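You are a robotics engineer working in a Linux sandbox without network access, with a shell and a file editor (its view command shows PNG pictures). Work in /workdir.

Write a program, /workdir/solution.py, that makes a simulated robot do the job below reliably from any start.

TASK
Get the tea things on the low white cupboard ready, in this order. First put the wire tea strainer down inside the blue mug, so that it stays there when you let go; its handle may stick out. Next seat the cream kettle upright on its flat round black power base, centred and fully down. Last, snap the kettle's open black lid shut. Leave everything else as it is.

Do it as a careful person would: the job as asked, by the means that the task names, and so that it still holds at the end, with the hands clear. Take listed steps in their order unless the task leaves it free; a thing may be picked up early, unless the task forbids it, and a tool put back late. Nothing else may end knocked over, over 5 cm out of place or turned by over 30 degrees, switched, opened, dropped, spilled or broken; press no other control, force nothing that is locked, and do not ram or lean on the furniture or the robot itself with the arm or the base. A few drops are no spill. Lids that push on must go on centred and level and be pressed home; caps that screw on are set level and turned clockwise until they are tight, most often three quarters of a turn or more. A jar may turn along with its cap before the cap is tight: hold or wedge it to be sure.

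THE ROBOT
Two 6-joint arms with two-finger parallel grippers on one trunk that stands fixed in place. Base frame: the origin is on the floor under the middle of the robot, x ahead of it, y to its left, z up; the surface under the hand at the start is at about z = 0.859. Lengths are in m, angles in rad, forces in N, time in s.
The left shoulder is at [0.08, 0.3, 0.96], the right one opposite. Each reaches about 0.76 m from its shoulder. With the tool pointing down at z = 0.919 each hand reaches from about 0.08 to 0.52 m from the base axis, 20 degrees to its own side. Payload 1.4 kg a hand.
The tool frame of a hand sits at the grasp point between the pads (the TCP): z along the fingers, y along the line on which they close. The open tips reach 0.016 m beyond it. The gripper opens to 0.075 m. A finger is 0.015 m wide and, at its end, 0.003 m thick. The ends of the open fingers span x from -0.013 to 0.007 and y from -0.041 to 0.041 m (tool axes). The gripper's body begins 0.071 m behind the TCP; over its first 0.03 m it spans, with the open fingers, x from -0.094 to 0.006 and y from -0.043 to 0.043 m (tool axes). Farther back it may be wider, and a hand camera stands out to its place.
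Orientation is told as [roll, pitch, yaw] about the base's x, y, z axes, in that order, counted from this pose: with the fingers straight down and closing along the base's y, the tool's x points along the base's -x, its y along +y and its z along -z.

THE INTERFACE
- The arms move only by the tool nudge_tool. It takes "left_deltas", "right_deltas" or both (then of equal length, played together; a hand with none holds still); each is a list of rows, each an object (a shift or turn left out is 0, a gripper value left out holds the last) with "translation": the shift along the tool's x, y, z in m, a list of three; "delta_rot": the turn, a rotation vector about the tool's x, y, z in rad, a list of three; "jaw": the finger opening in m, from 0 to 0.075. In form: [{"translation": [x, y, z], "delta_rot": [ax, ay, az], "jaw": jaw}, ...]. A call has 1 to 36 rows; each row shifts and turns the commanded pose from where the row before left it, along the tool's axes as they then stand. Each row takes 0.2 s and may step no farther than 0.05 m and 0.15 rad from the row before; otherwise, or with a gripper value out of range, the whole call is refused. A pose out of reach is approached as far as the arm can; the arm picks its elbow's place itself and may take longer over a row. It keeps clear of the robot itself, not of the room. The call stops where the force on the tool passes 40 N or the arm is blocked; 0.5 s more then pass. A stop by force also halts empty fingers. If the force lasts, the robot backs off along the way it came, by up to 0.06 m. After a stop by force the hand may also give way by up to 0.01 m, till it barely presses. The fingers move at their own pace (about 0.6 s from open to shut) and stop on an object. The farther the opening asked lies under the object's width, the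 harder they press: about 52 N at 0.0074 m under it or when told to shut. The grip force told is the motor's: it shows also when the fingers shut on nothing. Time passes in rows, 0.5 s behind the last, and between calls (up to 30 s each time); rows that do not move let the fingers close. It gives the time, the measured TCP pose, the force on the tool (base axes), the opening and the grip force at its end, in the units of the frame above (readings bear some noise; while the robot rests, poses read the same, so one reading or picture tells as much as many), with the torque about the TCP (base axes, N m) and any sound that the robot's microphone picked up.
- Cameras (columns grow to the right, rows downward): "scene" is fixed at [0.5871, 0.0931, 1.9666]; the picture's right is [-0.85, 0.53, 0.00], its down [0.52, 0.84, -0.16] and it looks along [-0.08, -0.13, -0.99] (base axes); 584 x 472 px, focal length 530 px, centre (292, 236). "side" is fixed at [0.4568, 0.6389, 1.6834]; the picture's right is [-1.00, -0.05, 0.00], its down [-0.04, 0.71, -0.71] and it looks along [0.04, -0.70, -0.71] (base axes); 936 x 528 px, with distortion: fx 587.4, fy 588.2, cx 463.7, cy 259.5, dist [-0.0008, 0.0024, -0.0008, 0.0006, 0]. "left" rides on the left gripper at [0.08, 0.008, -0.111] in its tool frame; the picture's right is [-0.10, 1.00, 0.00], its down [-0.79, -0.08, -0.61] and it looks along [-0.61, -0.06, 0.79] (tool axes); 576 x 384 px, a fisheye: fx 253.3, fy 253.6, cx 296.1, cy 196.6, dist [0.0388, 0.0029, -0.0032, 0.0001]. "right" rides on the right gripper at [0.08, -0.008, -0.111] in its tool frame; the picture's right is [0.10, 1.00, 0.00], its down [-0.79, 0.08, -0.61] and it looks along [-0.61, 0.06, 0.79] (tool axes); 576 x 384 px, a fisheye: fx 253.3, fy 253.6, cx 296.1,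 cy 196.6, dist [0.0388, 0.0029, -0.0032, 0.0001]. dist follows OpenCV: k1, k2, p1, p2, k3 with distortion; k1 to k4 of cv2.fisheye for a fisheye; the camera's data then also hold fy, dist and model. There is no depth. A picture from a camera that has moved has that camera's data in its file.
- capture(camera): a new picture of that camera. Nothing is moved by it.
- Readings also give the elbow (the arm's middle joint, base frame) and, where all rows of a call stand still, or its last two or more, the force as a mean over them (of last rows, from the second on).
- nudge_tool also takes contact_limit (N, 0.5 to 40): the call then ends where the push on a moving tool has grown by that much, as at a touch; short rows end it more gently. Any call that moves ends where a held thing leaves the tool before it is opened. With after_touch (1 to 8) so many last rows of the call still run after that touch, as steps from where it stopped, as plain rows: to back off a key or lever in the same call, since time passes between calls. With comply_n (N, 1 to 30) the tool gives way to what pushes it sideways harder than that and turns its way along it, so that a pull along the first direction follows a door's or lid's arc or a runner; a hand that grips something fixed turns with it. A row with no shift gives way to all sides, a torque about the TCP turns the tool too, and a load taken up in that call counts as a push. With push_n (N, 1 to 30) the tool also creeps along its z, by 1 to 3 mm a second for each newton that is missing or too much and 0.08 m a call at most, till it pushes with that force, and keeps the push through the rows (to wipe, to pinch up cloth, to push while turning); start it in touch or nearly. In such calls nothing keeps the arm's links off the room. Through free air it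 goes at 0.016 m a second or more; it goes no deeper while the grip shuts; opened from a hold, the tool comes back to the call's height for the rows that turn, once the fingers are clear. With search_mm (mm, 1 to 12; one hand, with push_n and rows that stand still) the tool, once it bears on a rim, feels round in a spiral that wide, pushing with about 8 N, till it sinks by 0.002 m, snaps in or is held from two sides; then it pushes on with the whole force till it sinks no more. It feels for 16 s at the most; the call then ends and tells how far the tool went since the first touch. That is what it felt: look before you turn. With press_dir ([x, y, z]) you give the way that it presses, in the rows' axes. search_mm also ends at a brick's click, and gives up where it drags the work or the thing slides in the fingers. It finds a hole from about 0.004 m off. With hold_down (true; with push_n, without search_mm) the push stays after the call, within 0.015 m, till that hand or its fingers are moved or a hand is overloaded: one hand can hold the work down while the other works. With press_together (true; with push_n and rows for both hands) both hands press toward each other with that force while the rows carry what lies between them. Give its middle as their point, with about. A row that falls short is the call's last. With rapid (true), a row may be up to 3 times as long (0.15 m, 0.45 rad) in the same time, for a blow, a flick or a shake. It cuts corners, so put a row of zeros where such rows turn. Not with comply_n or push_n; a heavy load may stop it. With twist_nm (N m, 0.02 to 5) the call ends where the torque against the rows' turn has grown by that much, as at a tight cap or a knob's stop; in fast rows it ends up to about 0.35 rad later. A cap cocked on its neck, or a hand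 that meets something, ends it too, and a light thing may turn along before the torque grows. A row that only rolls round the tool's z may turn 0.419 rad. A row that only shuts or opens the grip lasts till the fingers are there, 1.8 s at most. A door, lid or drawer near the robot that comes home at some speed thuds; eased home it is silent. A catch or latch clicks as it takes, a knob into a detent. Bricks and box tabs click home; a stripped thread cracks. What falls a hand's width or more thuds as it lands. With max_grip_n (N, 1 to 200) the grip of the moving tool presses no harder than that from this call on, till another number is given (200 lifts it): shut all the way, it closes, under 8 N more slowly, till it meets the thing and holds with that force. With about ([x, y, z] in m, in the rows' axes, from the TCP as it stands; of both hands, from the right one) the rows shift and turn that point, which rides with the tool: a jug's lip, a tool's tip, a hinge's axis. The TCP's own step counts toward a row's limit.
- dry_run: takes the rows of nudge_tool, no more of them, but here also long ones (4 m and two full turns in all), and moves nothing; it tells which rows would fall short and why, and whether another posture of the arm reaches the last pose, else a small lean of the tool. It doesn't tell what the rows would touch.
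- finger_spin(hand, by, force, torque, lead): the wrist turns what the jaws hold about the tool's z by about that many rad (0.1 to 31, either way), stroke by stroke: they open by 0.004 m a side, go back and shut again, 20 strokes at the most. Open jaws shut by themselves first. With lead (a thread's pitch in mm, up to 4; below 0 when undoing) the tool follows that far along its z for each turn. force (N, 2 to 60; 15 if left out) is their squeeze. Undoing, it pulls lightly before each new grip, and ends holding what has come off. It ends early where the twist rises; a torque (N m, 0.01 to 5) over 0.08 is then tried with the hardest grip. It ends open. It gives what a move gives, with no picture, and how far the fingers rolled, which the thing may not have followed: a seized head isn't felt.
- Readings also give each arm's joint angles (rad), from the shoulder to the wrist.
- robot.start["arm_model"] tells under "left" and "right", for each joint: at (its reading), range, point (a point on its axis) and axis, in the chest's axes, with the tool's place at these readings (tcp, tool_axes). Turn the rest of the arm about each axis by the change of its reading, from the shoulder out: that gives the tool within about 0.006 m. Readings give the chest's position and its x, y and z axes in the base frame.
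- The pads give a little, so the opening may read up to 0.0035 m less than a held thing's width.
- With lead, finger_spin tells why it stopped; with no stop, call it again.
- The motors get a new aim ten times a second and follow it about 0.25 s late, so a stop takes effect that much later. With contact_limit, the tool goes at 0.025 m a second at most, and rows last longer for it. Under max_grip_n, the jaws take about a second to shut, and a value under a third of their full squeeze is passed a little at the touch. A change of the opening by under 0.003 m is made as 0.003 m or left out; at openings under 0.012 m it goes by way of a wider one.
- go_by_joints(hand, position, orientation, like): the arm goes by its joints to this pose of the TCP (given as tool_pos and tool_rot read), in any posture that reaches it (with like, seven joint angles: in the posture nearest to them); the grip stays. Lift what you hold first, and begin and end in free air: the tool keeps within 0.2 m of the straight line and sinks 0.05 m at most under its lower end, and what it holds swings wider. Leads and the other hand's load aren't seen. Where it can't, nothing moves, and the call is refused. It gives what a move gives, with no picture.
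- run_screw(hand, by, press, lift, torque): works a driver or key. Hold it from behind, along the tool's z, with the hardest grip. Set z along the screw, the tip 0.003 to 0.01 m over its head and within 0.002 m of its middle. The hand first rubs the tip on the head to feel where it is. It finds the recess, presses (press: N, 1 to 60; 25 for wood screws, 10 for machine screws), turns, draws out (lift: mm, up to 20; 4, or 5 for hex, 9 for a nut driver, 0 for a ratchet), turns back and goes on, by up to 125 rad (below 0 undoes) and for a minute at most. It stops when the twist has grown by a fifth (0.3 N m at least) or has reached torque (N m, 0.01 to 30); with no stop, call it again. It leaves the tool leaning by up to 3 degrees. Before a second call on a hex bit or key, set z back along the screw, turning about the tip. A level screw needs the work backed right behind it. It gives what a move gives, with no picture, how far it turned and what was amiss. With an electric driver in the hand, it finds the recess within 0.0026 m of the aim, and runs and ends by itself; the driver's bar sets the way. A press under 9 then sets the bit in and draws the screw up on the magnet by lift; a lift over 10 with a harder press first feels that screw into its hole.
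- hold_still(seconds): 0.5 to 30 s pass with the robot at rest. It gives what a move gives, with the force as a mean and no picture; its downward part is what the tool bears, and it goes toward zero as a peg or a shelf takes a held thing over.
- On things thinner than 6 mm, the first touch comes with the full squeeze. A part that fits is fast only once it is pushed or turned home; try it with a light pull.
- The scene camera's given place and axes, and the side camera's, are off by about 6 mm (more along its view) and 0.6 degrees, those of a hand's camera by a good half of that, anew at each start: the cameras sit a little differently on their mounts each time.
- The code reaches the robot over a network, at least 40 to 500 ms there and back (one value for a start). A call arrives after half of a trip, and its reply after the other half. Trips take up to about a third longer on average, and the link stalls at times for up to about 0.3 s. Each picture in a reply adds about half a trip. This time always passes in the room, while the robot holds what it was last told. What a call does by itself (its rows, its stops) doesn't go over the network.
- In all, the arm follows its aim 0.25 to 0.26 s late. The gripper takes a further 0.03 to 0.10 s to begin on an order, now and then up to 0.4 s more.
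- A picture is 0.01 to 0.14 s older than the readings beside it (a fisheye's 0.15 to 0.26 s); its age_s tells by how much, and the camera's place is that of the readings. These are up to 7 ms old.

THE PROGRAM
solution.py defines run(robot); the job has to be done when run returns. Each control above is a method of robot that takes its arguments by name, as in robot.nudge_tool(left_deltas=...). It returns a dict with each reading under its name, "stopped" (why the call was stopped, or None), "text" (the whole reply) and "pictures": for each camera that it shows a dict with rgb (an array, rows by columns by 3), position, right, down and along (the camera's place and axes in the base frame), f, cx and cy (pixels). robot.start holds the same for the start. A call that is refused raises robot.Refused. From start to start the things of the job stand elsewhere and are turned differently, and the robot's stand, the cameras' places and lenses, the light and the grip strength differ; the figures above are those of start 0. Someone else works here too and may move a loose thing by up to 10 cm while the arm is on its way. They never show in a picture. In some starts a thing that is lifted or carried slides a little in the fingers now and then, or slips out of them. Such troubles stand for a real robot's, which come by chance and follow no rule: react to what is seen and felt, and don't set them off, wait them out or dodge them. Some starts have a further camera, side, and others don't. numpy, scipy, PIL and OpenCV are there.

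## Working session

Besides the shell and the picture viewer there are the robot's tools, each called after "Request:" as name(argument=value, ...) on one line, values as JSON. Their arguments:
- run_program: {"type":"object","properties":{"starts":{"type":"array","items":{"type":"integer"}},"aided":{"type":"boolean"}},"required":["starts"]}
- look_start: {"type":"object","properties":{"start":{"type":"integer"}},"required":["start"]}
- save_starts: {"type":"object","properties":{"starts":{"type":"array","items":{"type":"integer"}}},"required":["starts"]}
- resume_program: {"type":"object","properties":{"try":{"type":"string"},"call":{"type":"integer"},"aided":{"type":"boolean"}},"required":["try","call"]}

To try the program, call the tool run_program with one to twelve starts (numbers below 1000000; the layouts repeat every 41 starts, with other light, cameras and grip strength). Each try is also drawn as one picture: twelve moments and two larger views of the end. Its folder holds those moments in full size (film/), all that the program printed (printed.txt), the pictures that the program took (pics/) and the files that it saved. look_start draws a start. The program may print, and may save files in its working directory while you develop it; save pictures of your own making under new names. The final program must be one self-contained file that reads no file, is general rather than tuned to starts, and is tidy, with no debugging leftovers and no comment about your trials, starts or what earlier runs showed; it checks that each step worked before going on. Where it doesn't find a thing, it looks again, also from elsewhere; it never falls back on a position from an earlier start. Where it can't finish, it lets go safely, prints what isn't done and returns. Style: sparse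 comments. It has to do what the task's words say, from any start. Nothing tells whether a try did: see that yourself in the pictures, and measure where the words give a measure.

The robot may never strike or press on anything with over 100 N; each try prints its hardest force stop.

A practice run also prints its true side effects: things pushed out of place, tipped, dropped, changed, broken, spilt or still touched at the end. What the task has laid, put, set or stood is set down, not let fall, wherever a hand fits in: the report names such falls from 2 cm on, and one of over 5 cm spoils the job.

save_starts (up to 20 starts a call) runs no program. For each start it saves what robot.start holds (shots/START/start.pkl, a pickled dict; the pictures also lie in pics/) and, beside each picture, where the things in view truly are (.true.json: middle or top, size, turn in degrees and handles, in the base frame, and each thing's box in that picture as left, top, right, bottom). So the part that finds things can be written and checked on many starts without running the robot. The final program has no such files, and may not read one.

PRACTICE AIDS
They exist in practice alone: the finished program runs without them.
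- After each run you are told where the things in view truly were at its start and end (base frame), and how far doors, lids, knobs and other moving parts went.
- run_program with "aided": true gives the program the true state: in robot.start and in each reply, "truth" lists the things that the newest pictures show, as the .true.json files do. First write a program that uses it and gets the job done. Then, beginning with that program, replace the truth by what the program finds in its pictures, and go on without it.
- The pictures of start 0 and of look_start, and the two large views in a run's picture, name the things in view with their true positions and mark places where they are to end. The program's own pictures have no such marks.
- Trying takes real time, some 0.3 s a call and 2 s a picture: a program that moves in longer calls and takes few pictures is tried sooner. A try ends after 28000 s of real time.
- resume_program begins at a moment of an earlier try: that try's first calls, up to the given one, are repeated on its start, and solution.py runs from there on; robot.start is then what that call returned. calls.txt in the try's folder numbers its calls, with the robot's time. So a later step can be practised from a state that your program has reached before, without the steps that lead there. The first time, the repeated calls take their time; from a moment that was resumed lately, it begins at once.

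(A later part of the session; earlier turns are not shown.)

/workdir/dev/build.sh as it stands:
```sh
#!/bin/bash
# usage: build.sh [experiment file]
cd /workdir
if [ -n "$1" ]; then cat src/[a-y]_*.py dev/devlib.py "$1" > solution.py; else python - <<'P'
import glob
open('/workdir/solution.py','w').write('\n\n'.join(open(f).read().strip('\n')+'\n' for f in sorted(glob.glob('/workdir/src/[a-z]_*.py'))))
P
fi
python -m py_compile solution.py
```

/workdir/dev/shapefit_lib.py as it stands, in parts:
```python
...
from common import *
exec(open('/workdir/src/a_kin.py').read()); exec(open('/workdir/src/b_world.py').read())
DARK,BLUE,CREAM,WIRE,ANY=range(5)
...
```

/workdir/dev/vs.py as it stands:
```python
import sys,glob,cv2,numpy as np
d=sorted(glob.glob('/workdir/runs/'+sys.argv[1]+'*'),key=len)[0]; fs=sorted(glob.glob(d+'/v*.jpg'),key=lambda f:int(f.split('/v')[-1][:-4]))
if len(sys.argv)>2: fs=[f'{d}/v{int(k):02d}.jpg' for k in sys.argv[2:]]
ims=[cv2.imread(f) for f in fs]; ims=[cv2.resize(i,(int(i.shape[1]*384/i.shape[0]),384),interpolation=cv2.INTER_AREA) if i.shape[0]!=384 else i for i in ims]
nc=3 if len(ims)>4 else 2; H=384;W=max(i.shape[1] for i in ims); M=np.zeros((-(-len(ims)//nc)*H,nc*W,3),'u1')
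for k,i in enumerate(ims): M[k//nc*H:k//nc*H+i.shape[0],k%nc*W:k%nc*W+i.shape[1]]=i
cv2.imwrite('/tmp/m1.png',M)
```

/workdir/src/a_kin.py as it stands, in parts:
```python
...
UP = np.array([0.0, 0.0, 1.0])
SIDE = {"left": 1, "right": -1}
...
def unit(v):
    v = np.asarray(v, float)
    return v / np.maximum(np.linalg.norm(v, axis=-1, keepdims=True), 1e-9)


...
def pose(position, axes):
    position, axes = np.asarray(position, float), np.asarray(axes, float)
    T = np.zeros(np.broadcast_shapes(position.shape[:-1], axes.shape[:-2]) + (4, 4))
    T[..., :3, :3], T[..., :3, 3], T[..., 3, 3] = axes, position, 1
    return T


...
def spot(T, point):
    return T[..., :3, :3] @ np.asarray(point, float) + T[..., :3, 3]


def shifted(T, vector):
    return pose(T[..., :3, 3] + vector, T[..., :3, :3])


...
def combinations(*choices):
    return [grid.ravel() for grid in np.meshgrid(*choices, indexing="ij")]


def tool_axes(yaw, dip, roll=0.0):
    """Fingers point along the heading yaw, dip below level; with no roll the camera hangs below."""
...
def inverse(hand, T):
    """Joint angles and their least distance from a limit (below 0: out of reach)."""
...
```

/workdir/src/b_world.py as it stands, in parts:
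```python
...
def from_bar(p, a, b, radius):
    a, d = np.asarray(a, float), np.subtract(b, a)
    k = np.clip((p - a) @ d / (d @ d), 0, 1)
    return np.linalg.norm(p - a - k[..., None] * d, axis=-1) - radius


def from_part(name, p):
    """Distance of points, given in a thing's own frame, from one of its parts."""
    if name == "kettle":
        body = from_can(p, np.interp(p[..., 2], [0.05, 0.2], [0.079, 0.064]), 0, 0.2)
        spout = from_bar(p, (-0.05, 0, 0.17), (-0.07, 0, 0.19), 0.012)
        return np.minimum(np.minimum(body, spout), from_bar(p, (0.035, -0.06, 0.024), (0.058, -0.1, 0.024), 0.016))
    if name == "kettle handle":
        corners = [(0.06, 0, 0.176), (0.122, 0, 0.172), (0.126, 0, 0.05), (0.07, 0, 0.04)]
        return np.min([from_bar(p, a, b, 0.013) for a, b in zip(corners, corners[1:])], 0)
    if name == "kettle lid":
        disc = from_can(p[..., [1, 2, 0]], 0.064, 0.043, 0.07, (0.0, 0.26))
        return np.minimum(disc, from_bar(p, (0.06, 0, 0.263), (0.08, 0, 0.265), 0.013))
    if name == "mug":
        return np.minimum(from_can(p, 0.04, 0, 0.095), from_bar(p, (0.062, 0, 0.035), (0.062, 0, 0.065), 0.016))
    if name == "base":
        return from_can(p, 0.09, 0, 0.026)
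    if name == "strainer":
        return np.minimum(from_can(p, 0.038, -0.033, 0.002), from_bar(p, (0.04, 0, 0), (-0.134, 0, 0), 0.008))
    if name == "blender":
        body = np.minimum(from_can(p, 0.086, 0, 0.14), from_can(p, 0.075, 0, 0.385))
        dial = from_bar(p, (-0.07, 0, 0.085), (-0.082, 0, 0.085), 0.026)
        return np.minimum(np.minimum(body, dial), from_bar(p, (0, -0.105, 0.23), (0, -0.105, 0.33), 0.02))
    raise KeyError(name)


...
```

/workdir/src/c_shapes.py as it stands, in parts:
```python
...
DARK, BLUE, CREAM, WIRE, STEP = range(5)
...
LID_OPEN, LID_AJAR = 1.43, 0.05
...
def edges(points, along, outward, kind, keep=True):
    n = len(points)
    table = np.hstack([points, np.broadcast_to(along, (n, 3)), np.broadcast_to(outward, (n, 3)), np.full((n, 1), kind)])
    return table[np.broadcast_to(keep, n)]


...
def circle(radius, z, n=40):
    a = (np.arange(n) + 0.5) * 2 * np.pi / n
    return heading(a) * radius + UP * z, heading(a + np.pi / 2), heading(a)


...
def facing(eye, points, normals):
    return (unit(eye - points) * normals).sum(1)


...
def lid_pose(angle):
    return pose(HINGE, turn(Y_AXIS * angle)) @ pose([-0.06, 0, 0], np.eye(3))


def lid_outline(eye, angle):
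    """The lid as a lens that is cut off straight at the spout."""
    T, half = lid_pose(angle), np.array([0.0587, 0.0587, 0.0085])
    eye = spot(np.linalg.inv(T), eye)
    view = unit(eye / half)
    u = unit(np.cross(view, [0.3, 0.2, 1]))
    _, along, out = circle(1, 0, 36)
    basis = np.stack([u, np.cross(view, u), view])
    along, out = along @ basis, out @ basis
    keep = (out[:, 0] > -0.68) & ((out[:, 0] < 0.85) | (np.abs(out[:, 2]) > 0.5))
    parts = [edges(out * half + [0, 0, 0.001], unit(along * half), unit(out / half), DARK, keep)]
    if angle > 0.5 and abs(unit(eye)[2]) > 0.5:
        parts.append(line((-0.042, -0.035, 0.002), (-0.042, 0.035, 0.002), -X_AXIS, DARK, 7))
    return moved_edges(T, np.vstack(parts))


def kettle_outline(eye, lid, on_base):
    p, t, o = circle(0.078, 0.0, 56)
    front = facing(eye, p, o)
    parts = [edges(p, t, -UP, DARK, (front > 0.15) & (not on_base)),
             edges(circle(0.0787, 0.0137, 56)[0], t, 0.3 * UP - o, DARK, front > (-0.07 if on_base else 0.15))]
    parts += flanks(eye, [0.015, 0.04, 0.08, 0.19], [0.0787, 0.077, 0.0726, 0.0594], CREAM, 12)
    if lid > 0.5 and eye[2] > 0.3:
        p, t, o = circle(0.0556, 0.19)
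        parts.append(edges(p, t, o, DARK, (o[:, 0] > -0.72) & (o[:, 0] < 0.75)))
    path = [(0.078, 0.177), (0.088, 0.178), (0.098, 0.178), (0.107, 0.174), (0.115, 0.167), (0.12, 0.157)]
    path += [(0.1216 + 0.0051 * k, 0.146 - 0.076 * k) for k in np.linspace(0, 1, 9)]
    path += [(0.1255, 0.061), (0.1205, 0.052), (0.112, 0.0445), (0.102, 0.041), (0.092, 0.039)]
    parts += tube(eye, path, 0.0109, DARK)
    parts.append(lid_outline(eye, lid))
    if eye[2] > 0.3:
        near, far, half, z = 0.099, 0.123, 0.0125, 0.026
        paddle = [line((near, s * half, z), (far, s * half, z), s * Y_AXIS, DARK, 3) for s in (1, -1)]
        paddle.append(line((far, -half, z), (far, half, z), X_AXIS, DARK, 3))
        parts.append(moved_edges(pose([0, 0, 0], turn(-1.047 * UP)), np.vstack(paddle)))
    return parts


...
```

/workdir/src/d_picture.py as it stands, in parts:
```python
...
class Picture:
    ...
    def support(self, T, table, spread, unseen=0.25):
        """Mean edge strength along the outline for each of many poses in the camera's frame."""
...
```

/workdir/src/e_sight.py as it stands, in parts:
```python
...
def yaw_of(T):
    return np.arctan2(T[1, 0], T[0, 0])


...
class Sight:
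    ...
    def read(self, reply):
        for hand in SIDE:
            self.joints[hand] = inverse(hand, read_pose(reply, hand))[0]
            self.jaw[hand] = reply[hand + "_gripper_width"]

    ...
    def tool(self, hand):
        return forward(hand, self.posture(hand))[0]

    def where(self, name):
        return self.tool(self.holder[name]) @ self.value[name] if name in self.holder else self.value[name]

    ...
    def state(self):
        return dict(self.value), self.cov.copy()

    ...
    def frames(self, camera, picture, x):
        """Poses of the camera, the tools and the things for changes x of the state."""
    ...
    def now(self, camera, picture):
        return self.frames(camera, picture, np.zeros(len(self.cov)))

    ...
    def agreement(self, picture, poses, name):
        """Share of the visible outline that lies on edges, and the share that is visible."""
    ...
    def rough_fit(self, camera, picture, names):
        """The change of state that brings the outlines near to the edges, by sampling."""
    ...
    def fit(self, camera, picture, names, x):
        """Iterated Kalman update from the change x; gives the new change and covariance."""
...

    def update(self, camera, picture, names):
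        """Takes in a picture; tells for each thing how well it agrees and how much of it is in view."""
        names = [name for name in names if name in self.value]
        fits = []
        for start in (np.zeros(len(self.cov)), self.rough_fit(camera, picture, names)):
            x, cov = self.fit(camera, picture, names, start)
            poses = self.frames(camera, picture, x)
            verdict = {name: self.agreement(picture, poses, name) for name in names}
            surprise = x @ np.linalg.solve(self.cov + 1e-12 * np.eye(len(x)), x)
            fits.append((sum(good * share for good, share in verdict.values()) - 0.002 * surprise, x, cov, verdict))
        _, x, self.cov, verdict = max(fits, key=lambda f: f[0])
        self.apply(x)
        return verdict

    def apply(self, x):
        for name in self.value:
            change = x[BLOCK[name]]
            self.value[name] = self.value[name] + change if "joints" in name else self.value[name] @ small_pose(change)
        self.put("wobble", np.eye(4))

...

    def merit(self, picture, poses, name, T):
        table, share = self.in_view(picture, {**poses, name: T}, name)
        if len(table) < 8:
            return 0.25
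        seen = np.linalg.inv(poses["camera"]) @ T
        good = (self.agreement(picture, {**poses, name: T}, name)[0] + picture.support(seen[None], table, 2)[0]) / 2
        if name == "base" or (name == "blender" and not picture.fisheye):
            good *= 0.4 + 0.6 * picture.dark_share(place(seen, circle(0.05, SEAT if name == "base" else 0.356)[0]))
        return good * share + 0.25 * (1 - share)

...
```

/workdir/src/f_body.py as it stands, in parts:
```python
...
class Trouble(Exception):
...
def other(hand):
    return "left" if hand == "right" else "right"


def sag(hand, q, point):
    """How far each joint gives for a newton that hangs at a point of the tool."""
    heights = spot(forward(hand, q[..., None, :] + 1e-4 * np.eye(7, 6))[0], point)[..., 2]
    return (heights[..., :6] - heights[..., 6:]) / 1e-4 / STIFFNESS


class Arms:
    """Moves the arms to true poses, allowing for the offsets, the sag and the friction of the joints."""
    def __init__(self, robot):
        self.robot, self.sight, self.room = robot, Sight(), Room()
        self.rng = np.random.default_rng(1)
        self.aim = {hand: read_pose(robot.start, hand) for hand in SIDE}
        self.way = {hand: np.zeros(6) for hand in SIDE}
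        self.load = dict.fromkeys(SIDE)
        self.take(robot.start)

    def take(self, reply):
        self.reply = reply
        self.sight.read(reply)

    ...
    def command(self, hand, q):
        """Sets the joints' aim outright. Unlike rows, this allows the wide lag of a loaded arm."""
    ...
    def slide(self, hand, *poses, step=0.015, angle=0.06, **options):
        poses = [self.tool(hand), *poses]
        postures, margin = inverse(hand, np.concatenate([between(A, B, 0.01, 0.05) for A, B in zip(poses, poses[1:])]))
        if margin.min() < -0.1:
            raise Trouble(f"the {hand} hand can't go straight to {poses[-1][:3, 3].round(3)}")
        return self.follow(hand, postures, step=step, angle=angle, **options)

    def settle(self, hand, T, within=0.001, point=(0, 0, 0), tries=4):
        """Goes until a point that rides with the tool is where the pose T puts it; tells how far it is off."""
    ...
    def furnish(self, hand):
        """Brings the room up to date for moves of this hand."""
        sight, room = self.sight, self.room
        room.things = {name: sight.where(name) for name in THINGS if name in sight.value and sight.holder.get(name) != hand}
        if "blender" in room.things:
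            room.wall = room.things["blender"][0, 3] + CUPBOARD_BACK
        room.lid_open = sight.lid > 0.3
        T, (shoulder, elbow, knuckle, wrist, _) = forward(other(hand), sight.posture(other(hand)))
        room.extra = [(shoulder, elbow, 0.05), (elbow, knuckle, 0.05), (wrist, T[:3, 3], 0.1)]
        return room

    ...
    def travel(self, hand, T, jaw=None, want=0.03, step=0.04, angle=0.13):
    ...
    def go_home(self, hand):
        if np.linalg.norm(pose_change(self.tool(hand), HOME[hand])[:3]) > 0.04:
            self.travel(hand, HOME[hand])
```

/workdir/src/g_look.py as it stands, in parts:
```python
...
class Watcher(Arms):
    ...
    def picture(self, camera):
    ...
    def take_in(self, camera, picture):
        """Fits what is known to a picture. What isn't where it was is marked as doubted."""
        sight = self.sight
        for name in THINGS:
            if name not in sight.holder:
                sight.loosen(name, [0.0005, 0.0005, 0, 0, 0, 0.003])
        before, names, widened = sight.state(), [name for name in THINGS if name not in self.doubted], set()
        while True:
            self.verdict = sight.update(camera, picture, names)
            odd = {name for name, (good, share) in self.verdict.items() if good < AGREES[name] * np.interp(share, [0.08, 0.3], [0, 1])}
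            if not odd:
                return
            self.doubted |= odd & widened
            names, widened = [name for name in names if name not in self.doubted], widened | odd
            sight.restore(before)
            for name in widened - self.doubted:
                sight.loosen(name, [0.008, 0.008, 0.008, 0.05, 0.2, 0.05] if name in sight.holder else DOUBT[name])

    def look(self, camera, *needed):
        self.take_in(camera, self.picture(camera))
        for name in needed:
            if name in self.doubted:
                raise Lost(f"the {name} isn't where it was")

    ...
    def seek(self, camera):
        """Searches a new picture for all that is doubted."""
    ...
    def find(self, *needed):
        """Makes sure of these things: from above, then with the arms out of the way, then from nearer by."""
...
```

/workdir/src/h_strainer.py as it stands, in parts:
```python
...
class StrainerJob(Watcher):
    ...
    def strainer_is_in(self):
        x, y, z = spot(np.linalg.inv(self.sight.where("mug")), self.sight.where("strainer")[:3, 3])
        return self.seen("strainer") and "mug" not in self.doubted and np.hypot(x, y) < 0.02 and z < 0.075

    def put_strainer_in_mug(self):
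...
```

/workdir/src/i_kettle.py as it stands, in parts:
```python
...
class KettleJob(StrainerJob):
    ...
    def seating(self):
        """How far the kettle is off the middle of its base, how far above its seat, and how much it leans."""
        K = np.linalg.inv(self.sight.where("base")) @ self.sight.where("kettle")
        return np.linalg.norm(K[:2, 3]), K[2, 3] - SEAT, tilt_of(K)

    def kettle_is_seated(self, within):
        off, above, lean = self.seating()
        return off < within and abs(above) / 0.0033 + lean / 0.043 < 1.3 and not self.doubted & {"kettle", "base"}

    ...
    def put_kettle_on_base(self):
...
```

View /tmp/m1.png

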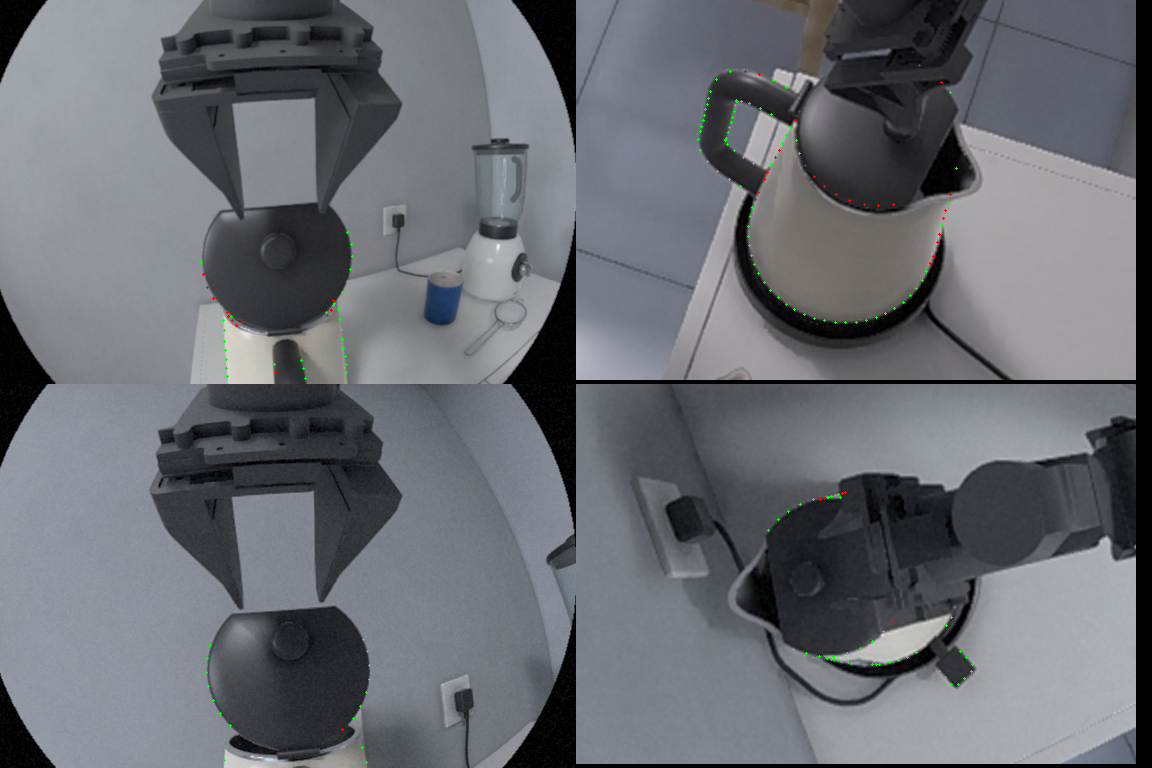

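```bash
cd /workdir; export OMP_NUM_THREADS=1; python - <<'P'
def sub(f,a,b):
    s=open(f).read(); assert s.count(a)==1,(f,a,s.count(a)); open(f,'w').write(s.replace(a,b))
sub('src/c_shapes.py','''    parts = [edges(out * half + [0, 0, 0.001]''','''    if angle < 0.5:
        keep &= out[:, :2] @ unit(eye)[:2] < 0.1
    parts = [edges(out * half + [0, 0, 0.001]''')
sub('src/c_shapes.py','''    if lid > 0.5 and eye[2] > 0.3:
        p, t, o = circle(0.0556, 0.19)
        parts.append(edges(p, t, o, DARK, (o[:, 0] > -0.72) & (o[:, 0] < 0.75)))
''','''    if eye[2] > 0.3:
        p, t, o = circle(0.0556, 0.19)
        parts.append(edges(p, t, o, DARK, (np.abs(o[:, 0]) < 0.73) & ((facing(eye, p, o) > 0.1) | (lid > 0.5))))
''')
s=open('src/e_sight.py').read()
old=s[s.index('    def update(self'):s.index('    def apply(self')]
new='''    def best_fit(self, camera, picture, names):
        fits = []
        for start in (np.zeros(len(self.cov)), self.rough_fit(camera, picture, names)):
            x, cov = self.fit(camera, picture, names, start)
            poses = self.frames(camera, picture, x)
            verdict = {name: self.agreement(picture, poses, name) for name in names}
            surprise = x @ np.linalg.solve(self.cov + 1e-12 * np.eye(len(x)), x)
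            fits.append((sum(good * share for good, share in verdict.values()) - 0.002 * surprise, x, cov, verdict))
        return max(fits, key=lambda f: f[0])[1:]

    def update(self, camera, picture, names, lid_may_drop=False):
        """Takes in a picture; tells for each thing how well it agrees and how much of it is in view."""
        names = [name for name in names if name in self.value]
        best = self.best_fit(camera, picture, names)
        if lid_may_drop and "kettle" in names and best[2]["kettle"][0] < 0.72:
            lid, self.lid = self.lid, LID_AJAR if self.lid > 0.5 else LID_OPEN
            flipped = self.best_fit(camera, picture, names)
            if flipped[2]["kettle"][0] > max(best[2]["kettle"][0] + 0.1, 0.55):
                best = flipped
            else:
                self.lid = lid
        x, self.cov, verdict = best
        self.apply(x)
        return verdict

'''
open('src/e_sight.py','w').write(s.replace(old,new))
sub('src/e_sight.py','''    def merit(self, picture''','''    def lid_is_up(self, camera, picture):
        poses = self.now(camera, picture)
        K = np.linalg.inv(poses["camera"]) @ poses["kettle"]
        return picture.support(K[None], lid_outline(np.linalg.inv(K)[:3, 3], LID_OPEN), 1, 0.5)[0] > 0.5

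    def merit(self, picture''')
sub('src/g_look.py','sight.update(camera, picture, names)','sight.update(camera, picture, names, "kettle" in self.handled)')
sub('src/f_body.py','''        room.lid_open = sight.lid > 0.3
''','')
sub('src/b_world.py','''        return np.minimum(np.minimum(body, spout), from_bar(p, (0.035, -0.06, 0.024), (0.058, -0.1, 0.024), 0.016))''','''        switch = from_bar(p, (0.035, -0.06, 0.024), (0.058, -0.1, 0.024), 0.016)
        return np.min([body, spout, switch], 0)''')
P
cat > src/j_lid.py <<'E'
# ---------------------------------------------------------------- the lid

LID_JAW = 0.045
TIPS = np.array([0.003, 0.0, 0.015])
LID_FALLS = 1.0


def lid_touch(K, angle, reach, axes, gap=0.0):
    """Tool poses with a fingertip on either side of the knob, reach from the hinge and gap over the lid."""
    L = K @ lid_pose(angle)
    return pose(spot(L, [0.06, 0, 0.007 + gap]) - np.asarray(reach)[..., None] * L[:3, 0] - axes @ TIPS, axes)


class LidJob(KettleJob):
    def plan_touch(self, *angles):
        """The best hand, reach and tool axes for touching the lid at these angles."""
        K, best = self.sight.where("kettle"), (-9.0, None)
        turns, dips, reach = combinations(np.arange(-0.9, 0.91, 0.1), np.arange(0.0, 0.9, 0.07), [0.052, 0.062, 0.072, 0.083])
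        axes = tool_axes(yaw_of(K) + np.pi + turns, dips)
        tools = np.stack([lid_touch(K, angle, reach, axes, gap) for angle in angles for gap in (0.0, 0.03)])
        for hand in SIDE:
            self.furnish(hand)
            ease = self.ease(hand, tools, LID_JAW, 0.015, touch=("kettle",), skip=("kettle lid",)).min(0)
            merit = ease * (1 + np.minimum(dips, 0.3) + 0.2 * dips + 20 * (reach - 0.075) - 0.2 * np.abs(turns))
            merit = np.where(ease > 0.1, merit - 0.3 * np.abs(inverse(hand, tools[0])[0][:, 4:]).sum(1), -9)
            i = merit.argmax()
            best = max(best, (merit[i], (hand, reach[i], axes[i])), key=lambda b: b[0])
        if best[1] is None:
            raise Trouble("the kettle's lid is out of reach")
        return best[1]

    def tip_lid(self):
        """Pushes the lid over until it drops onto its catch."""
        hand, reach, axes = self.plan_touch(LID_OPEN, LID_FALLS)

        def tool_at(angle, gap=0.0):
            return lid_touch(self.sight.where("kettle"), angle, reach, axes, gap)

        self.go_home(other(hand))
        self.travel(hand, tool_at(LID_OPEN, 0.03), LID_JAW)
        for end in (LID_FALLS, 0.75, 0.5, None):
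            self.look(hand)
            if not self.sight.lid_is_up(hand, self.last[hand]):
                self.room.lid_open, self.sight.lid = False, LID_AJAR
                return
            if end:
                self.slide(hand, *map(tool_at, np.linspace(LID_OPEN, end, 4)), step=0.008)
                self.slide(hand, tool_at(LID_OPEN, 0.03))
        raise Trouble("the kettle's lid doesn't come down")

    def press_lid(self):
        """Bears down on the lid, harder step by step, until its catch clicks."""
        sight = self.sight
        hand, reach, axes = self.plan_touch(LID_AJAR)

        def tool_at(gap):
            return lid_touch(sight.where("kettle"), LID_AJAR, reach, axes, gap)

        self.go_home(other(hand))
        self.travel(hand, tool_at(0.03), LID_JAW)
        self.look(hand)
        self.settle(hand, tool_at(0.008), 0.002, TIPS)
        self.slide(hand, tool_at(0.0))
        q = inverse(hand, tool_at(-0.005))[0] - sight.value[hand + " joints"]
        for force in (2, 5, 8, 11, 14, 17, 19, 21, 23):
            if self.clicks:
                break
            stopped = self.command(hand, q - force * sag(hand, q, TIPS))
            if stopped or np.linalg.norm((spot(self.tool(hand), TIPS) - spot(tool_at(0.0), TIPS))[:2]) > 0.012:
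                break
        for force in np.linspace(0, force, 1 + force // 7, endpoint=False)[::-1]:
            self.command(hand, q - force * sag(hand, q, TIPS))
        self.slide(hand, tool_at(0.035))
        self.look(hand)

    def shut_lid(self):
        self.clicks = 0
        for _ in range(4):
            try:
                self.find("kettle")
                if self.room.lid_open:
                    self.tip_lid()
                self.press_lid()
                if self.clicks:
                    return
            except Lost as reason:
                print(f"Trying again: {reason}.")
        raise Trouble("the lid's catch hasn't clicked")
E
cat > src/k_job.py <<'E'
# ---------------------------------------------------------------- the whole job


class Job(LidJob):
    def get_ready(self):
        self.seek("scene")
        for hand in SIDE:
            self.slide(hand, shifted(self.tool(hand), 0.07 * UP), step=0.03)
            self.go_home(hand)
        self.seek("scene")

    def stand_clear(self):
        for hand in SIDE:
            self.go_home(hand)
        self.seek("scene")
E
python - <<'P'
def sub(f,a,b):
    s=open(f).read(); assert s.count(a)==1,(f,a,s.count(a)); open(f,'w').write(s.replace(a,b))
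sub('/workdir/src/f_body.py','''        self.take(robot.start)

    def take(self, reply):
        self.reply = reply
''','''        self.clicks = 0
        self.take(robot.start)

    def take(self, reply):
        self.reply = reply
        self.clicks += "heard: click" in reply.get("text", "")
''')
P
grep -rh "heard" runs/*/printed.txt | sort | uniq -c | sort -rn | head
cat > dev/exp10.py <<'E'
def run(robot):
    B=Job(robot); S=B.sight
    def save(tag): pickle.dump((S.state(),B.aim,B.way,B.fitted,S.joints),open(f'state{tag}.pkl','wb')); print('==',tag,f"t{B.reply['t']:.0f}")
    try:
        B.get_ready()
        B.put_strainer_in_mug(); save('1')
        B.put_kettle_on_base(); save('2'); print(np.round(B.seating(),4))
        B.shut_lid(); save('3')
        B.stand_clear(); print('DONE',B.strainer_is_in(),B.kettle_is_seated(0.006),np.round(B.seating(),4))
    except Trouble as e: print('TROUBLE',e)
E
python - <<'P'
s=open('/workdir/dev/devlib.py').read()
s+='''
_cmd=Arms.command
def _cm(self,hand,q):
    r=_cmd(self,hand,q); f=sys._getframe(1)
    if f.f_code.co_name=='press_lid' and 'click' in self.reply['text']: print('   latch at',f.f_locals['force'],'reach',f.f_locals['reach'])
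    return r
Arms.command=_cm
'''
open('/workdir/dev/devlib.py','w').write(s)
P
dev/build.sh dev/exp10.py
```

```text
      4   !! heard: click
```

```bash
cd /workdir; echo "    pad()" >> dev/exp10.py; dev/build.sh dev/exp10.py
```

```text
(no output)
```

Request:
run_program(starts=[0,1,4,6])

```text
start 0: the program ran to its end; ended at 158 s after 69 calls; force stops 0; side effects: tea strainer is still touched; picture: runs/027_start0/film.png
truly, at the start (base frame, m): tea strainer middle [0.49, -0.18, 0.884], turned -90.0 degrees; mug top [0.749, -0.082, 0.867], turned 44.0 degrees; kettle middle [0.569, 0.02, 0.958], turned -180.0 degrees; kettle base top [0.679, 0.255, 0.877], turned 139.0 degrees; kettle lid middle [0.547, 0.019, 1.116], turned to 81.9 degrees (shut 0.0, open 82.0); blender speed dial middle [0.527, -0.34, 0.945], turned to 0.0 degrees (shut 0.0, open 120.0); right cupboard door middle [0.417, -0.294, 0.67], turned to 0.0 degrees (shut 0.0, open 108.0); blender middle [0.62, -0.34, 0.935], turned -90.0 degrees; kettle switch middle [0.545, 0.117, 0.882], turned to -0.0 degrees (shut 0.0, open 14.0); blender drive middle [0.62, -0.34, 1.006], turned to 0.0 degrees (shut 0.0, open 180.0); left cupboard door middle [0.417, 0.154, 0.67], turned to 0.0 degrees (shut 0.0, open 108.0); kettle base middle [0.679, 0.255, 0.871], turned 139.0 degrees; blender jug middle [0.62, -0.365, 1.113], turned -90.0 degrees; kettle base cord middle [0.734, 0.12, 0.918]; blender lid middle [0.62, -0.34, 1.222], turned -90.0 degrees; blender cord middle [0.812, -0.24, 0.889]
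truly, at the end (base frame, m): tea strainer middle [0.772, -0.171, 1.017], turned -78.0 degrees; mug top [0.749, -0.082, 0.867], turned 44.0 degrees; kettle middle [0.569, 0.02, 0.958], turned -180.0 degrees; kettle base top [0.679, 0.255, 0.877], turned 139.0 degrees; kettle lid middle [0.547, 0.019, 1.116], turned to 81.9 degrees (shut 0.0, open 82.0); blender plug middle [0.878, -0.2, 1.02], turned -90.0 degrees; mug middle [0.762, -0.07, 0.907], turned 44.0 degrees; blender cord middle [0.812, -0.24, 0.889]; blender drive middle [0.62, -0.34, 1.006], turned to 0.0 degrees (shut 0.0, open 180.0); kettle base plug middle [0.878, 0.06, 1.02], turned -90.0 degrees; blender jug middle [0.62, -0.365, 1.113], turned -90.0 degrees; blender middle [0.62, -0.34, 0.935], turned -90.0 degrees; blender lid middle [0.62, -0.34, 1.222], turned -90.0 degrees; kettle base cord middle [0.734, 0.12, 0.918]; blender speed dial middle [0.527, -0.34, 0.945], turned to 0.0 degrees (shut 0.0, open 120.0); kettle switch middle [0.545, 0.117, 0.882], turned to -0.0 degrees (shut 0.0, open 14.0)
truly, parts that move: kettle lid turns from 0 (shut) to 82 (open) degrees: 81.9 at the start, 81.9 to 81.9 on the way, 81.9 at the end; blender speed dial turns from 0 (shut) to 120 (open) degrees: 0 at the start, 0 to 0 on the way, 0 at the end; right cupboard door turns from 0 (shut) to 108 (open) degrees: 0 at the start, 0 to 0 on the way, 0 at the end; kettle switch turns from 0 (shut) to 14 (open) degrees: -0 at the start, -0 to -0 on the way, -0 at the end; blender drive turns from 0 (shut) to 180 (open) degrees: 0 at the start, 0 to 0 on the way, 0 at the end; left cupboard door turns from 0 (shut) to 108 (open) degrees: 0 at the start, 0 to 0 on the way, 0 at the end
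t0 s get_ready  DOUBT blender base strainer kettle mug
2 t0 s get_ready ke57/8
3 t14 s get_ready ke57/8
4 t14 s get_ready ke57/8
5 t23 r pick_strainer  DOUBT strainer
Trying again: the strainer isn't where it was.
6 t23 s find ke59/8 DOUBT strainer
7 t23 s find ke58/8 DOUBT strainer
8 t34 s find ke58/8 DOUBT strainer
9 t34 s find ke58/8
10 t44 r pick_strainer 
11 t50 r pick_strainer 
Trying again: the strainer isn't in the fingers.
12 t57 s find ke58/8 DOUBT strainer
13 t57 s find ke58/8 DOUBT strainer
14 t69 s find ke59/8 DOUBT strainer
15 t69 s find ke60/8
16 t79 r pick_strainer ba100/2
17 t86 r pick_strainer 
18 t94 r pick_strainer st67/7 j16.7 in[ 59   2 -28]
19 t104 s find ke60/8 DOUBT strainer
20 t104 s find ke61/8 DOUBT strainer
21 t114 s find ke60/8 DOUBT strainer
22 t114 s find ke60/8
23 t128 r pick_strainer 
24 t132 r pick_strainer 
25 t139 r pick_strainer st88/6 j17.0 in[ 76   0 -27]
26 t158 r dip_strainer st97/6 j17.0 in[ 76  -1 -29]
TROUBLE no free way for the right hand

start 1: the program ran to its end; ended at 188 s after 137 calls; force stops 0; side effects: none; picture: runs/027_start1/film.png
truly, at the start (base frame, m): tea strainer middle [0.375, -0.207, 0.884], turned -84.0 degrees; kettle middle [0.459, 0.04, 0.958], turned 167.0 degrees; kettle base top [0.666, 0.159, 0.877], turned -40.0 degrees; kettle lid middle [0.438, 0.044, 1.116], turned to 81.9 degrees (shut 0.0, open 82.0); blender speed dial middle [0.427, -0.34, 0.945], turned to 0.0 degrees (shut 0.0, open 120.0); kettle switch middle [0.457, 0.139, 0.882], turned to -0.0 degrees (shut 0.0, open 14.0); right cupboard door middle [0.317, -0.294, 0.67], turned to 0.0 degrees (shut 0.0, open 108.0); blender middle [0.52, -0.34, 0.935], turned -90.0 degrees; left cupboard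 door middle [0.317, 0.154, 0.67], turned to 0.0 degrees (shut 0.0, open 108.0); blender jug middle [0.52, -0.365, 1.113], turned -90.0 degrees; kettle base middle [0.666, 0.159, 0.871], turned -40.0 degrees; mug middle [0.563, -0.147, 0.907], turned 173.0 degrees; blender lid middle [0.52, -0.34, 1.222], turned -90.0 degrees; blender cord middle [0.712, -0.24, 0.889]; kettle base cord middle [0.77, 0.122, 0.893]
truly, at the end (base frame, m): tea strainer middle [0.601, -0.147, 0.95], turned -178.0 degrees; mug top [0.583, -0.149, 0.867], turned 175.0 degrees; kettle middle [0.637, 0.164, 0.974], turned 167.0 degrees; kettle base top [0.666, 0.159, 0.877], turned -40.0 degrees; kettle lid middle [0.664, 0.157, 1.075], turned to -0.0 degrees (shut 0.0, open 82.0); blender speed dial middle [0.427, -0.34, 0.945], turned to 0.0 degrees (shut 0.0, open 120.0); blender jug middle [0.52, -0.365, 1.113], turned -90.0 degrees; blender lid middle [0.52, -0.34, 1.222], turned -90.0 degrees; blender middle [0.52, -0.34, 0.935], turned -90.0 degrees; kettle switch middle [0.635, 0.264, 0.898], turned to 0.0 degrees (shut 0.0, open 14.0)
truly, parts that move: kettle lid turns from 0 (shut) to 82 (open) degrees: 81.9 at the start, -0 to 81.9 on the way, -0 at the end; blender speed dial turns from 0 (shut) to 120 (open) degrees: 0 at the start, 0 to 0 on the way, 0 at the end; kettle switch turns from 0 (shut) to 14 (open) degrees: -0 at the start, -0 to -0 on the way, 0 at the end; right cupboard door turns from 0 (shut) to 108 (open) degrees: 0 at the start, 0 to 0 on the way, 0 at the end; left cupboard door turns from 0 (shut) to 108 (open) degrees: 0 at the start, 0 to 0 on the way, 0 at the end
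 carry ke91/5 j19.9 in[ 58   3 142] z45 W9.6
27 t127 l carry ke86/5 j19.9 in[ 58   3 142] z43 W9.9
29 t131 l carry ke93/5 ba100/1 j19.9 in[ 57   3 142] z45 W9.8 seat 3.1 28.9 0.9
31 t136 l lower_on_base ke91/5 ba100/1 j19.9 in[ 58   3 142] z31 W10.0 seat 1.9 14.7 0.4
32 t136 s lower_on_base ke77/6 ba74/3 j19.9 in[ 58   3 142] z30 W10.0 seat 1.3 14.0 0.3
33 t141 l lower_on_base ke93/5 ba96/1 j19.9 in[ 58   3 142] z18 W6.5 seat 1.3 1.9 0.2
34 t141 s lower_on_base ke76/7 ba80/3 j19.9 in[ 58   3 142] z18 W6.5 seat 0.8 1.3 0.2
35 t152 l set_kettle_dow ba98/2 st57/5 seat 1.4 1.3 0.5
36 t152 s set_kettle_dow ba82/4 seat 1.1 1.2 0.7
== 2 t152
[0.001 0.001 0.011]
37 t158 l tip_lid  seat 0.9 1.0 0.7
38 t165 l tip_lid  seat 0.6 0.7 0.8
39 t170 l press_lid st56/2 seat 0.8 0.7 0.8
  !! heard: click
   latch at 11 reach 0.083
40 t183 l press_lid  seat 1.2 0.8 0.8
== 3 t183
41 t188 s stand_clear ba91/5 seat 1.4 0.7 0.7
42 t188 s stand_clear ba91/5 seat 1.4 0.6 0.7
DONE True True [0.001 0.001 0.012]

start 4: the program ran to its end; ended at 61 s after 38 calls; force stops 0; side effects: none; picture: runs/027_start4/film.png
truly, at the start (base frame, m): tea strainer middle [0.44, -0.13, 0.884], turned -90.0 degrees; mug top [0.584, -0.143, 0.867], turned 175.0 degrees; kettle middle [0.5, 0.096, 0.958], turned -180.0 degrees; kettle base top [0.616, 0.291, 0.877], turned 178.0 degrees; kettle lid middle [0.478, 0.095, 1.116], turned to 81.9 degrees (shut 0.0, open 82.0); kettle switch middle [0.476, 0.193, 0.882], turned to -0.0 degrees (shut 0.0, open 14.0); blender speed dial middle [0.477, -0.29, 0.945], turned to 0.0 degrees (shut 0.0, open 120.0); kettle base middle [0.616, 0.291, 0.871], turned 178.0 degrees; right cupboard door middle [0.367, -0.244, 0.67], turned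 to 0.0 degrees (shut 0.0, open 108.0); left cupboard door middle [0.367, 0.204, 0.67], turned to 0.0 degrees (shut 0.0, open 108.0); blender middle [0.57, -0.29, 0.935], turned -90.0 degrees; mug middle [0.566, -0.141, 0.907], turned 175.0 degrees; blender jug middle [0.57, -0.315, 1.113], turned -90.0 degrees; kettle base cord middle [0.71, 0.133, 0.899]; blender lid middle [0.57, -0.29, 1.222], turned -90.0 degrees
truly, at the end (base frame, m): tea strainer middle [0.601, -0.157, 0.945], turned 139.0 degrees; mug top [0.584, -0.143, 0.867], turned 174.0 degrees; kettle middle [0.5, 0.096, 0.958], turned -180.0 degrees; kettle base top [0.616, 0.291, 0.877], turned 178.0 degrees; kettle lid middle [0.478, 0.095, 1.116], turned to 81.9 degrees (shut 0.0, open 82.0); mug middle [0.566, -0.141, 0.907], turned 174.0 degrees; blender middle [0.57, -0.29, 0.935], turned -90.0 degrees; blender speed dial middle [0.477, -0.29, 0.945], turned to 0.0 degrees (shut 0.0, open 120.0); blender jug middle [0.57, -0.315, 1.113], turned -90.0 degrees; blender cord middle [0.762, -0.19, 0.889]; blender plug middle [0.828, -0.15, 1.02], turned -90.0 degrees; blender lid middle [0.57, -0.29, 1.222], turned -90.0 degrees; kettle base cord middle [0.71, 0.133, 0.899]; kettle switch middle [0.476, 0.193, 0.882], turned to -0.0 degrees (shut 0.0, open 14.0); kettle base plug middle [0.828, 0.11, 1.02], turned -90.0 degrees; right cupboard door middle [0.367, -0.244, 0.67], turned to 0.0 degrees (shut 0.0, open 108.0)
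truly, parts that move: kettle lid turns from 0 (shut) to 82 (open) degrees: 81.9 at the start, 81.9 to 81.9 on the way, 81.9 at the end; kettle switch turns from 0 (shut) to 14 (open) degrees: -0 at the start, -0 to -0 on the way, -0 at the end; blender speed dial turns from 0 (shut) to 120 (open) degrees: 0 at the start, 0 to 0 on the way, 0 at the end; right cupboard door turns from 0 (shut) to 108 (open) degrees: 0 at the start, 0 to 0 on the way, 0 at the end; left cupboard door turns from 0 (shut) to 108 (open) degrees: 0 at the start, 0 to 0 on the way, 0 at the end
1 t0 s get_ready  DOUBT strainer kettle base blender mug
2 t0 s get_ready 
3 t14 s get_ready 
4 t14 s get_ready 
5 t22 r pick_strainer 
6 t28 r pick_strainer 
7 t36 r pick_strainer st86/7 j16.9 in[ 65   0 -20]
8 t44 r dip_strainer st78/7 j16.9 in[ 66   2 -19]
9 t49 r dip_strainer st74/7 bl25/2 j16.9 in[ 65   2 -18]
10 t61 r dip_strainer 
== 1 t61
TROUBLE the kettle's handle is out of reach

start 6: the program ran to its end; ended at 249 s after 159 calls; force stops 0; side effects: none; picture: runs/027_start6/film.png
truly, at the start (base frame, m): tea strainer middle [0.49, -0.23, 0.884], turned -90.0 degrees; mug top [0.628, -0.184, 0.867], turned -96.0 degrees; kettle middle [0.527, -0.008, 0.958], turned 172.0 degrees; kettle base top [0.591, 0.226, 0.877], turned -95.0 degrees; kettle lid middle [0.505, -0.005, 1.116], turned to 81.9 degrees (shut 0.0, open 82.0); blender speed dial middle [0.527, -0.39, 0.945], turned to 0.0 degrees (shut 0.0, open 120.0); kettle base middle [0.591, 0.226, 0.871], turned -95.0 degrees; right cupboard door middle [0.417, -0.344, 0.67], turned to 0.0 degrees (shut 0.0, open 108.0); kettle switch middle [0.516, 0.091, 0.882], turned to -0.0 degrees (shut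 0.0, open 14.0); blender middle [0.62, -0.39, 0.935], turned -90.0 degrees; mug middle [0.626, -0.202, 0.907], turned -96.0 degrees; left cupboard door middle [0.417, 0.104, 0.67], turned to 0.0 degrees (shut 0.0, open 108.0); blender jug middle [0.62, -0.415, 1.113], turned -90.0 degrees; blender lid middle [0.62, -0.39, 1.222], turned -90.0 degrees; blender cord middle [0.812, -0.29, 0.889]; kettle base cord middle [0.785, 0.1, 0.901]
truly, at the end (base frame, m): tea strainer middle [0.648, -0.18, 0.953], turned -169.0 degrees; mug top [0.628, -0.184, 0.867], turned -96.0 degrees; kettle middle [0.559, 0.228, 0.974], turned 172.0 degrees; kettle base top [0.591, 0.226, 0.877], turned -95.0 degrees; kettle lid middle [0.587, 0.223, 1.075], turned to -0.0 degrees (shut 0.0, open 82.0); blender speed dial middle [0.527, -0.39, 0.945], turned to 0.0 degrees (shut 0.0, open 120.0); blender jug middle [0.62, -0.415, 1.113], turned -90.0 degrees; blender lid middle [0.62, -0.39, 1.222], turned -90.0 degrees; kettle switch middle [0.549, 0.327, 0.898], turned to 0.0 degrees (shut 0.0, open 14.0); blender middle [0.62, -0.39, 0.935], turned -90.0 degrees; kettle base middle [0.591, 0.226, 0.871], turned -95.0 degrees
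truly, parts that move: kettle lid turns from 0 (shut) to 82 (open) degrees: 81.9 at the start, -0 to 81.9 on the way, -0 at the end; blender speed dial turns from 0 (shut) to 120 (open) degrees: 0 at the start, 0 to 0 on the way, 0 at the end; right cupboard door turns from 0 (shut) to 108 (open) degrees: 0 at the start, 0 to 0 on the way, 0 at the end; kettle switch turns from 0 (shut) to 14 (open) degrees: -0 at the start, -0 to -0 on the way, 0 at the end; left cupboard door turns from 0 (shut) to 108 (open) degrees: 0 at the start, 0 to 0 on the way, 0 at the end
0.5 in[ 59  -5 140] z44 W9.5
38 t188 l carry ke87/6 ba100/1 j20.5 in[ 58  -5 141] z38 W9.8 seat 3.4 21.0 0.7
40 t193 l lower_on_base ke88/6 ba100/1 j20.5 in[ 59  -5 141] z30 W9.9 seat 2.7 13.8 0.5
41 t193 s lower_on_base ke74/7 ba80/4 j20.5 in[ 59  -5 140] z31 W9.9 seat 2.0 14.2 0.4
42 t199 l lower_on_base ke84/6 ba100/1 j20.5 in[ 58  -5 140] z18 W6.4 seat 2.0 1.4 0.2
43 t199 s lower_on_base ke74/7 ba78/4 j20.5 in[ 59  -5 140] z18 W6.4 seat 2.3 1.7 0.4
44 t209 l set_kettle_dow ba87/2 st59/5 seat 2.1 1.1 0.4
45 t209 s set_kettle_dow ba82/4 seat 2.3 1.3 0.6
== 2 t209
[0.002 0.001 0.01 ]
46 t216 l tip_lid st56/5 seat 2.1 1.2 0.6
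47 t224 l tip_lid st59/5 seat 2.3 1.1 0.7
48 t229 l press_lid st56/3 seat 2.3 1.0 0.7
  !! heard: click
   latch at 14 reach 0.083
49 t244 l press_lid ke24/2 mu50/2 DOUBT strainer seat 2.4 1.0 0.7
== 3 t244
50 t248 s stand_clear ke64/9 ba100/5 DOUBT strainer seat 2.1 0.8 0.6
51 t248 s stand_clear ke63/9 ba100/5 seat 2.0 0.8 0.6
DONE True True [0.002 0.001 0.01 ]
```

```bash
cd /workdir; python dev/vs.py 027_start0 5 9 11 12 15 17 18 19 22 24 25 26; grep -v '^$' runs/027_start6/printed.txt | head -40 | cut -c1-110; grep -v '^$' runs/027_start1/printed.txt | head -16 | cut -c1-110
```

```text
1 t0 s get_ready  DOUBT strainer kettle base mug blender
2 t0 s get_ready 
3 t14 s get_ready 
4 t14 s get_ready 
5 t21 r pick_strainer 
6 t27 r pick_strainer st60/8
  !! stopped in row 4 (right hand): the held thing left the tool; the commanded pose is now the measured one
Trying again: the strainer isn't in the fingers.
7 t37 s find  DOUBT strainer
8 t37 s find 
9 t58 r pick_strainer ke65/4 DOUBT strainer
Trying again: the strainer isn't where it was.
10 t58 s find  DOUBT strainer
11 t58 s find 
12 t73 r pick_strainer 
13 t78 r pick_strainer 
14 t87 r pick_strainer st94/6 j16.8 in[ 78   0 -42]
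15 t96 r dip_strainer ke55/3 st83/6 j16.8 in[ 77   1 -41]
16 t102 r dip_strainer st97/6 j16.8 in[ 78   1 -41]
17 t118 r dip_strainer ke65/2
== 1 t118
18 t130 l take_handle ke67/7 st50/2
19 t133 l take_handle 
   level 0.3 [-0.2 -0.4] 0.0 [-0.  -0.1]
20 t140 l take_handle ba97/5
21 t145 l lift_kettle ke92/5 ba98/5 j20.5 in[ 59  -5 139] z6 W9.0
22 t149 l lift_kettle ke96/5 ba95/4 j20.5 in[ 59  -4 139] z19 W10.0
23 t152 l carry ke96/5 ba96/3 j20.5 in[ 59  -4 139] z44 W9.8
24 t155 l carry ke95/5 ba95/3 j20.5 in[ 59  -4 139] z39 W9.8
26 t160 l carry ke93/5 ba99/3 j20.5 in[ 59  -4 139] z41 W9.5
28 t164 l carry ke92/5 ba86/3 j20.5 in[ 59  -4 140] z39 W9.5
30 t169 l carry ke89/5 ba100/3 j20.5 in[ 59  -4 139] z41 W9.8
32 t173 l carry ke85/5 ba100/2 j20.5 in[ 59  -4 140] z41 W9.9
34 t178 l carry ke88/5 ba100/1 j20.5 in[ 58  -4 140] z42 W9.7
36 t183 l carry ke87/5 st54/5 j20.5 in[ 59  -5 140] z44 W9.5
38 t188 l carry ke87/6 ba100/1 j20.5 in[ 58  -5 141] z38 W9.8 seat 3.4 21.0 0.7
40 t193 l lower_on_base ke88/6 ba100/1 j20.5 in[ 59  -5 141] z30 W9.9 seat 2.7 13.8 0.5
41 t193 s lower_on_base ke74/7 ba80/4 j20.5 in[ 59  -5 140] z31 W9.9 seat 2.0 14.2 0.4
42 t199 l lower_on_base ke84/6 ba100/1 j20.5 in[ 58  -5 140] z18 W6.4 seat 2.0 1.4 0.2
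43 t199 s lower_on_base ke74/7 ba78/4 j20.5 in[ 59  -5 140] z18 W6.4 seat 2.3 1.7 0.4
1 t0 s get_ready  DOUBT strainer blender base mug kettle
2 t0 s get_ready 
3 t14 s get_ready 
4 t14 s get_ready 
5 t23 r pick_strainer ba88/5
6 t28 r pick_strainer ba84/5
7 t36 r pick_strainer ba86/5 st81/6 j16.8 in[ 78   0 -12]
8 t46 r dip_strainer st81/6 j16.8 in[81  0 -6]
9 t51 r dip_strainer st89/5 j16.8 in[82  0 -7]
10 t66 r dip_strainer ba79/5
== 1 t66
11 t78 l take_handle 
12 t84 l take_handle 
   level -1.0 [-0.6 -0. ] -0.2 [-0.1 -0.1]
13 t91 l take_handle ba91/5
14 t96 l lift_kettle ke92/5 ba84/5 j19.9 in[ 57   3 142] z7 W9.0
```

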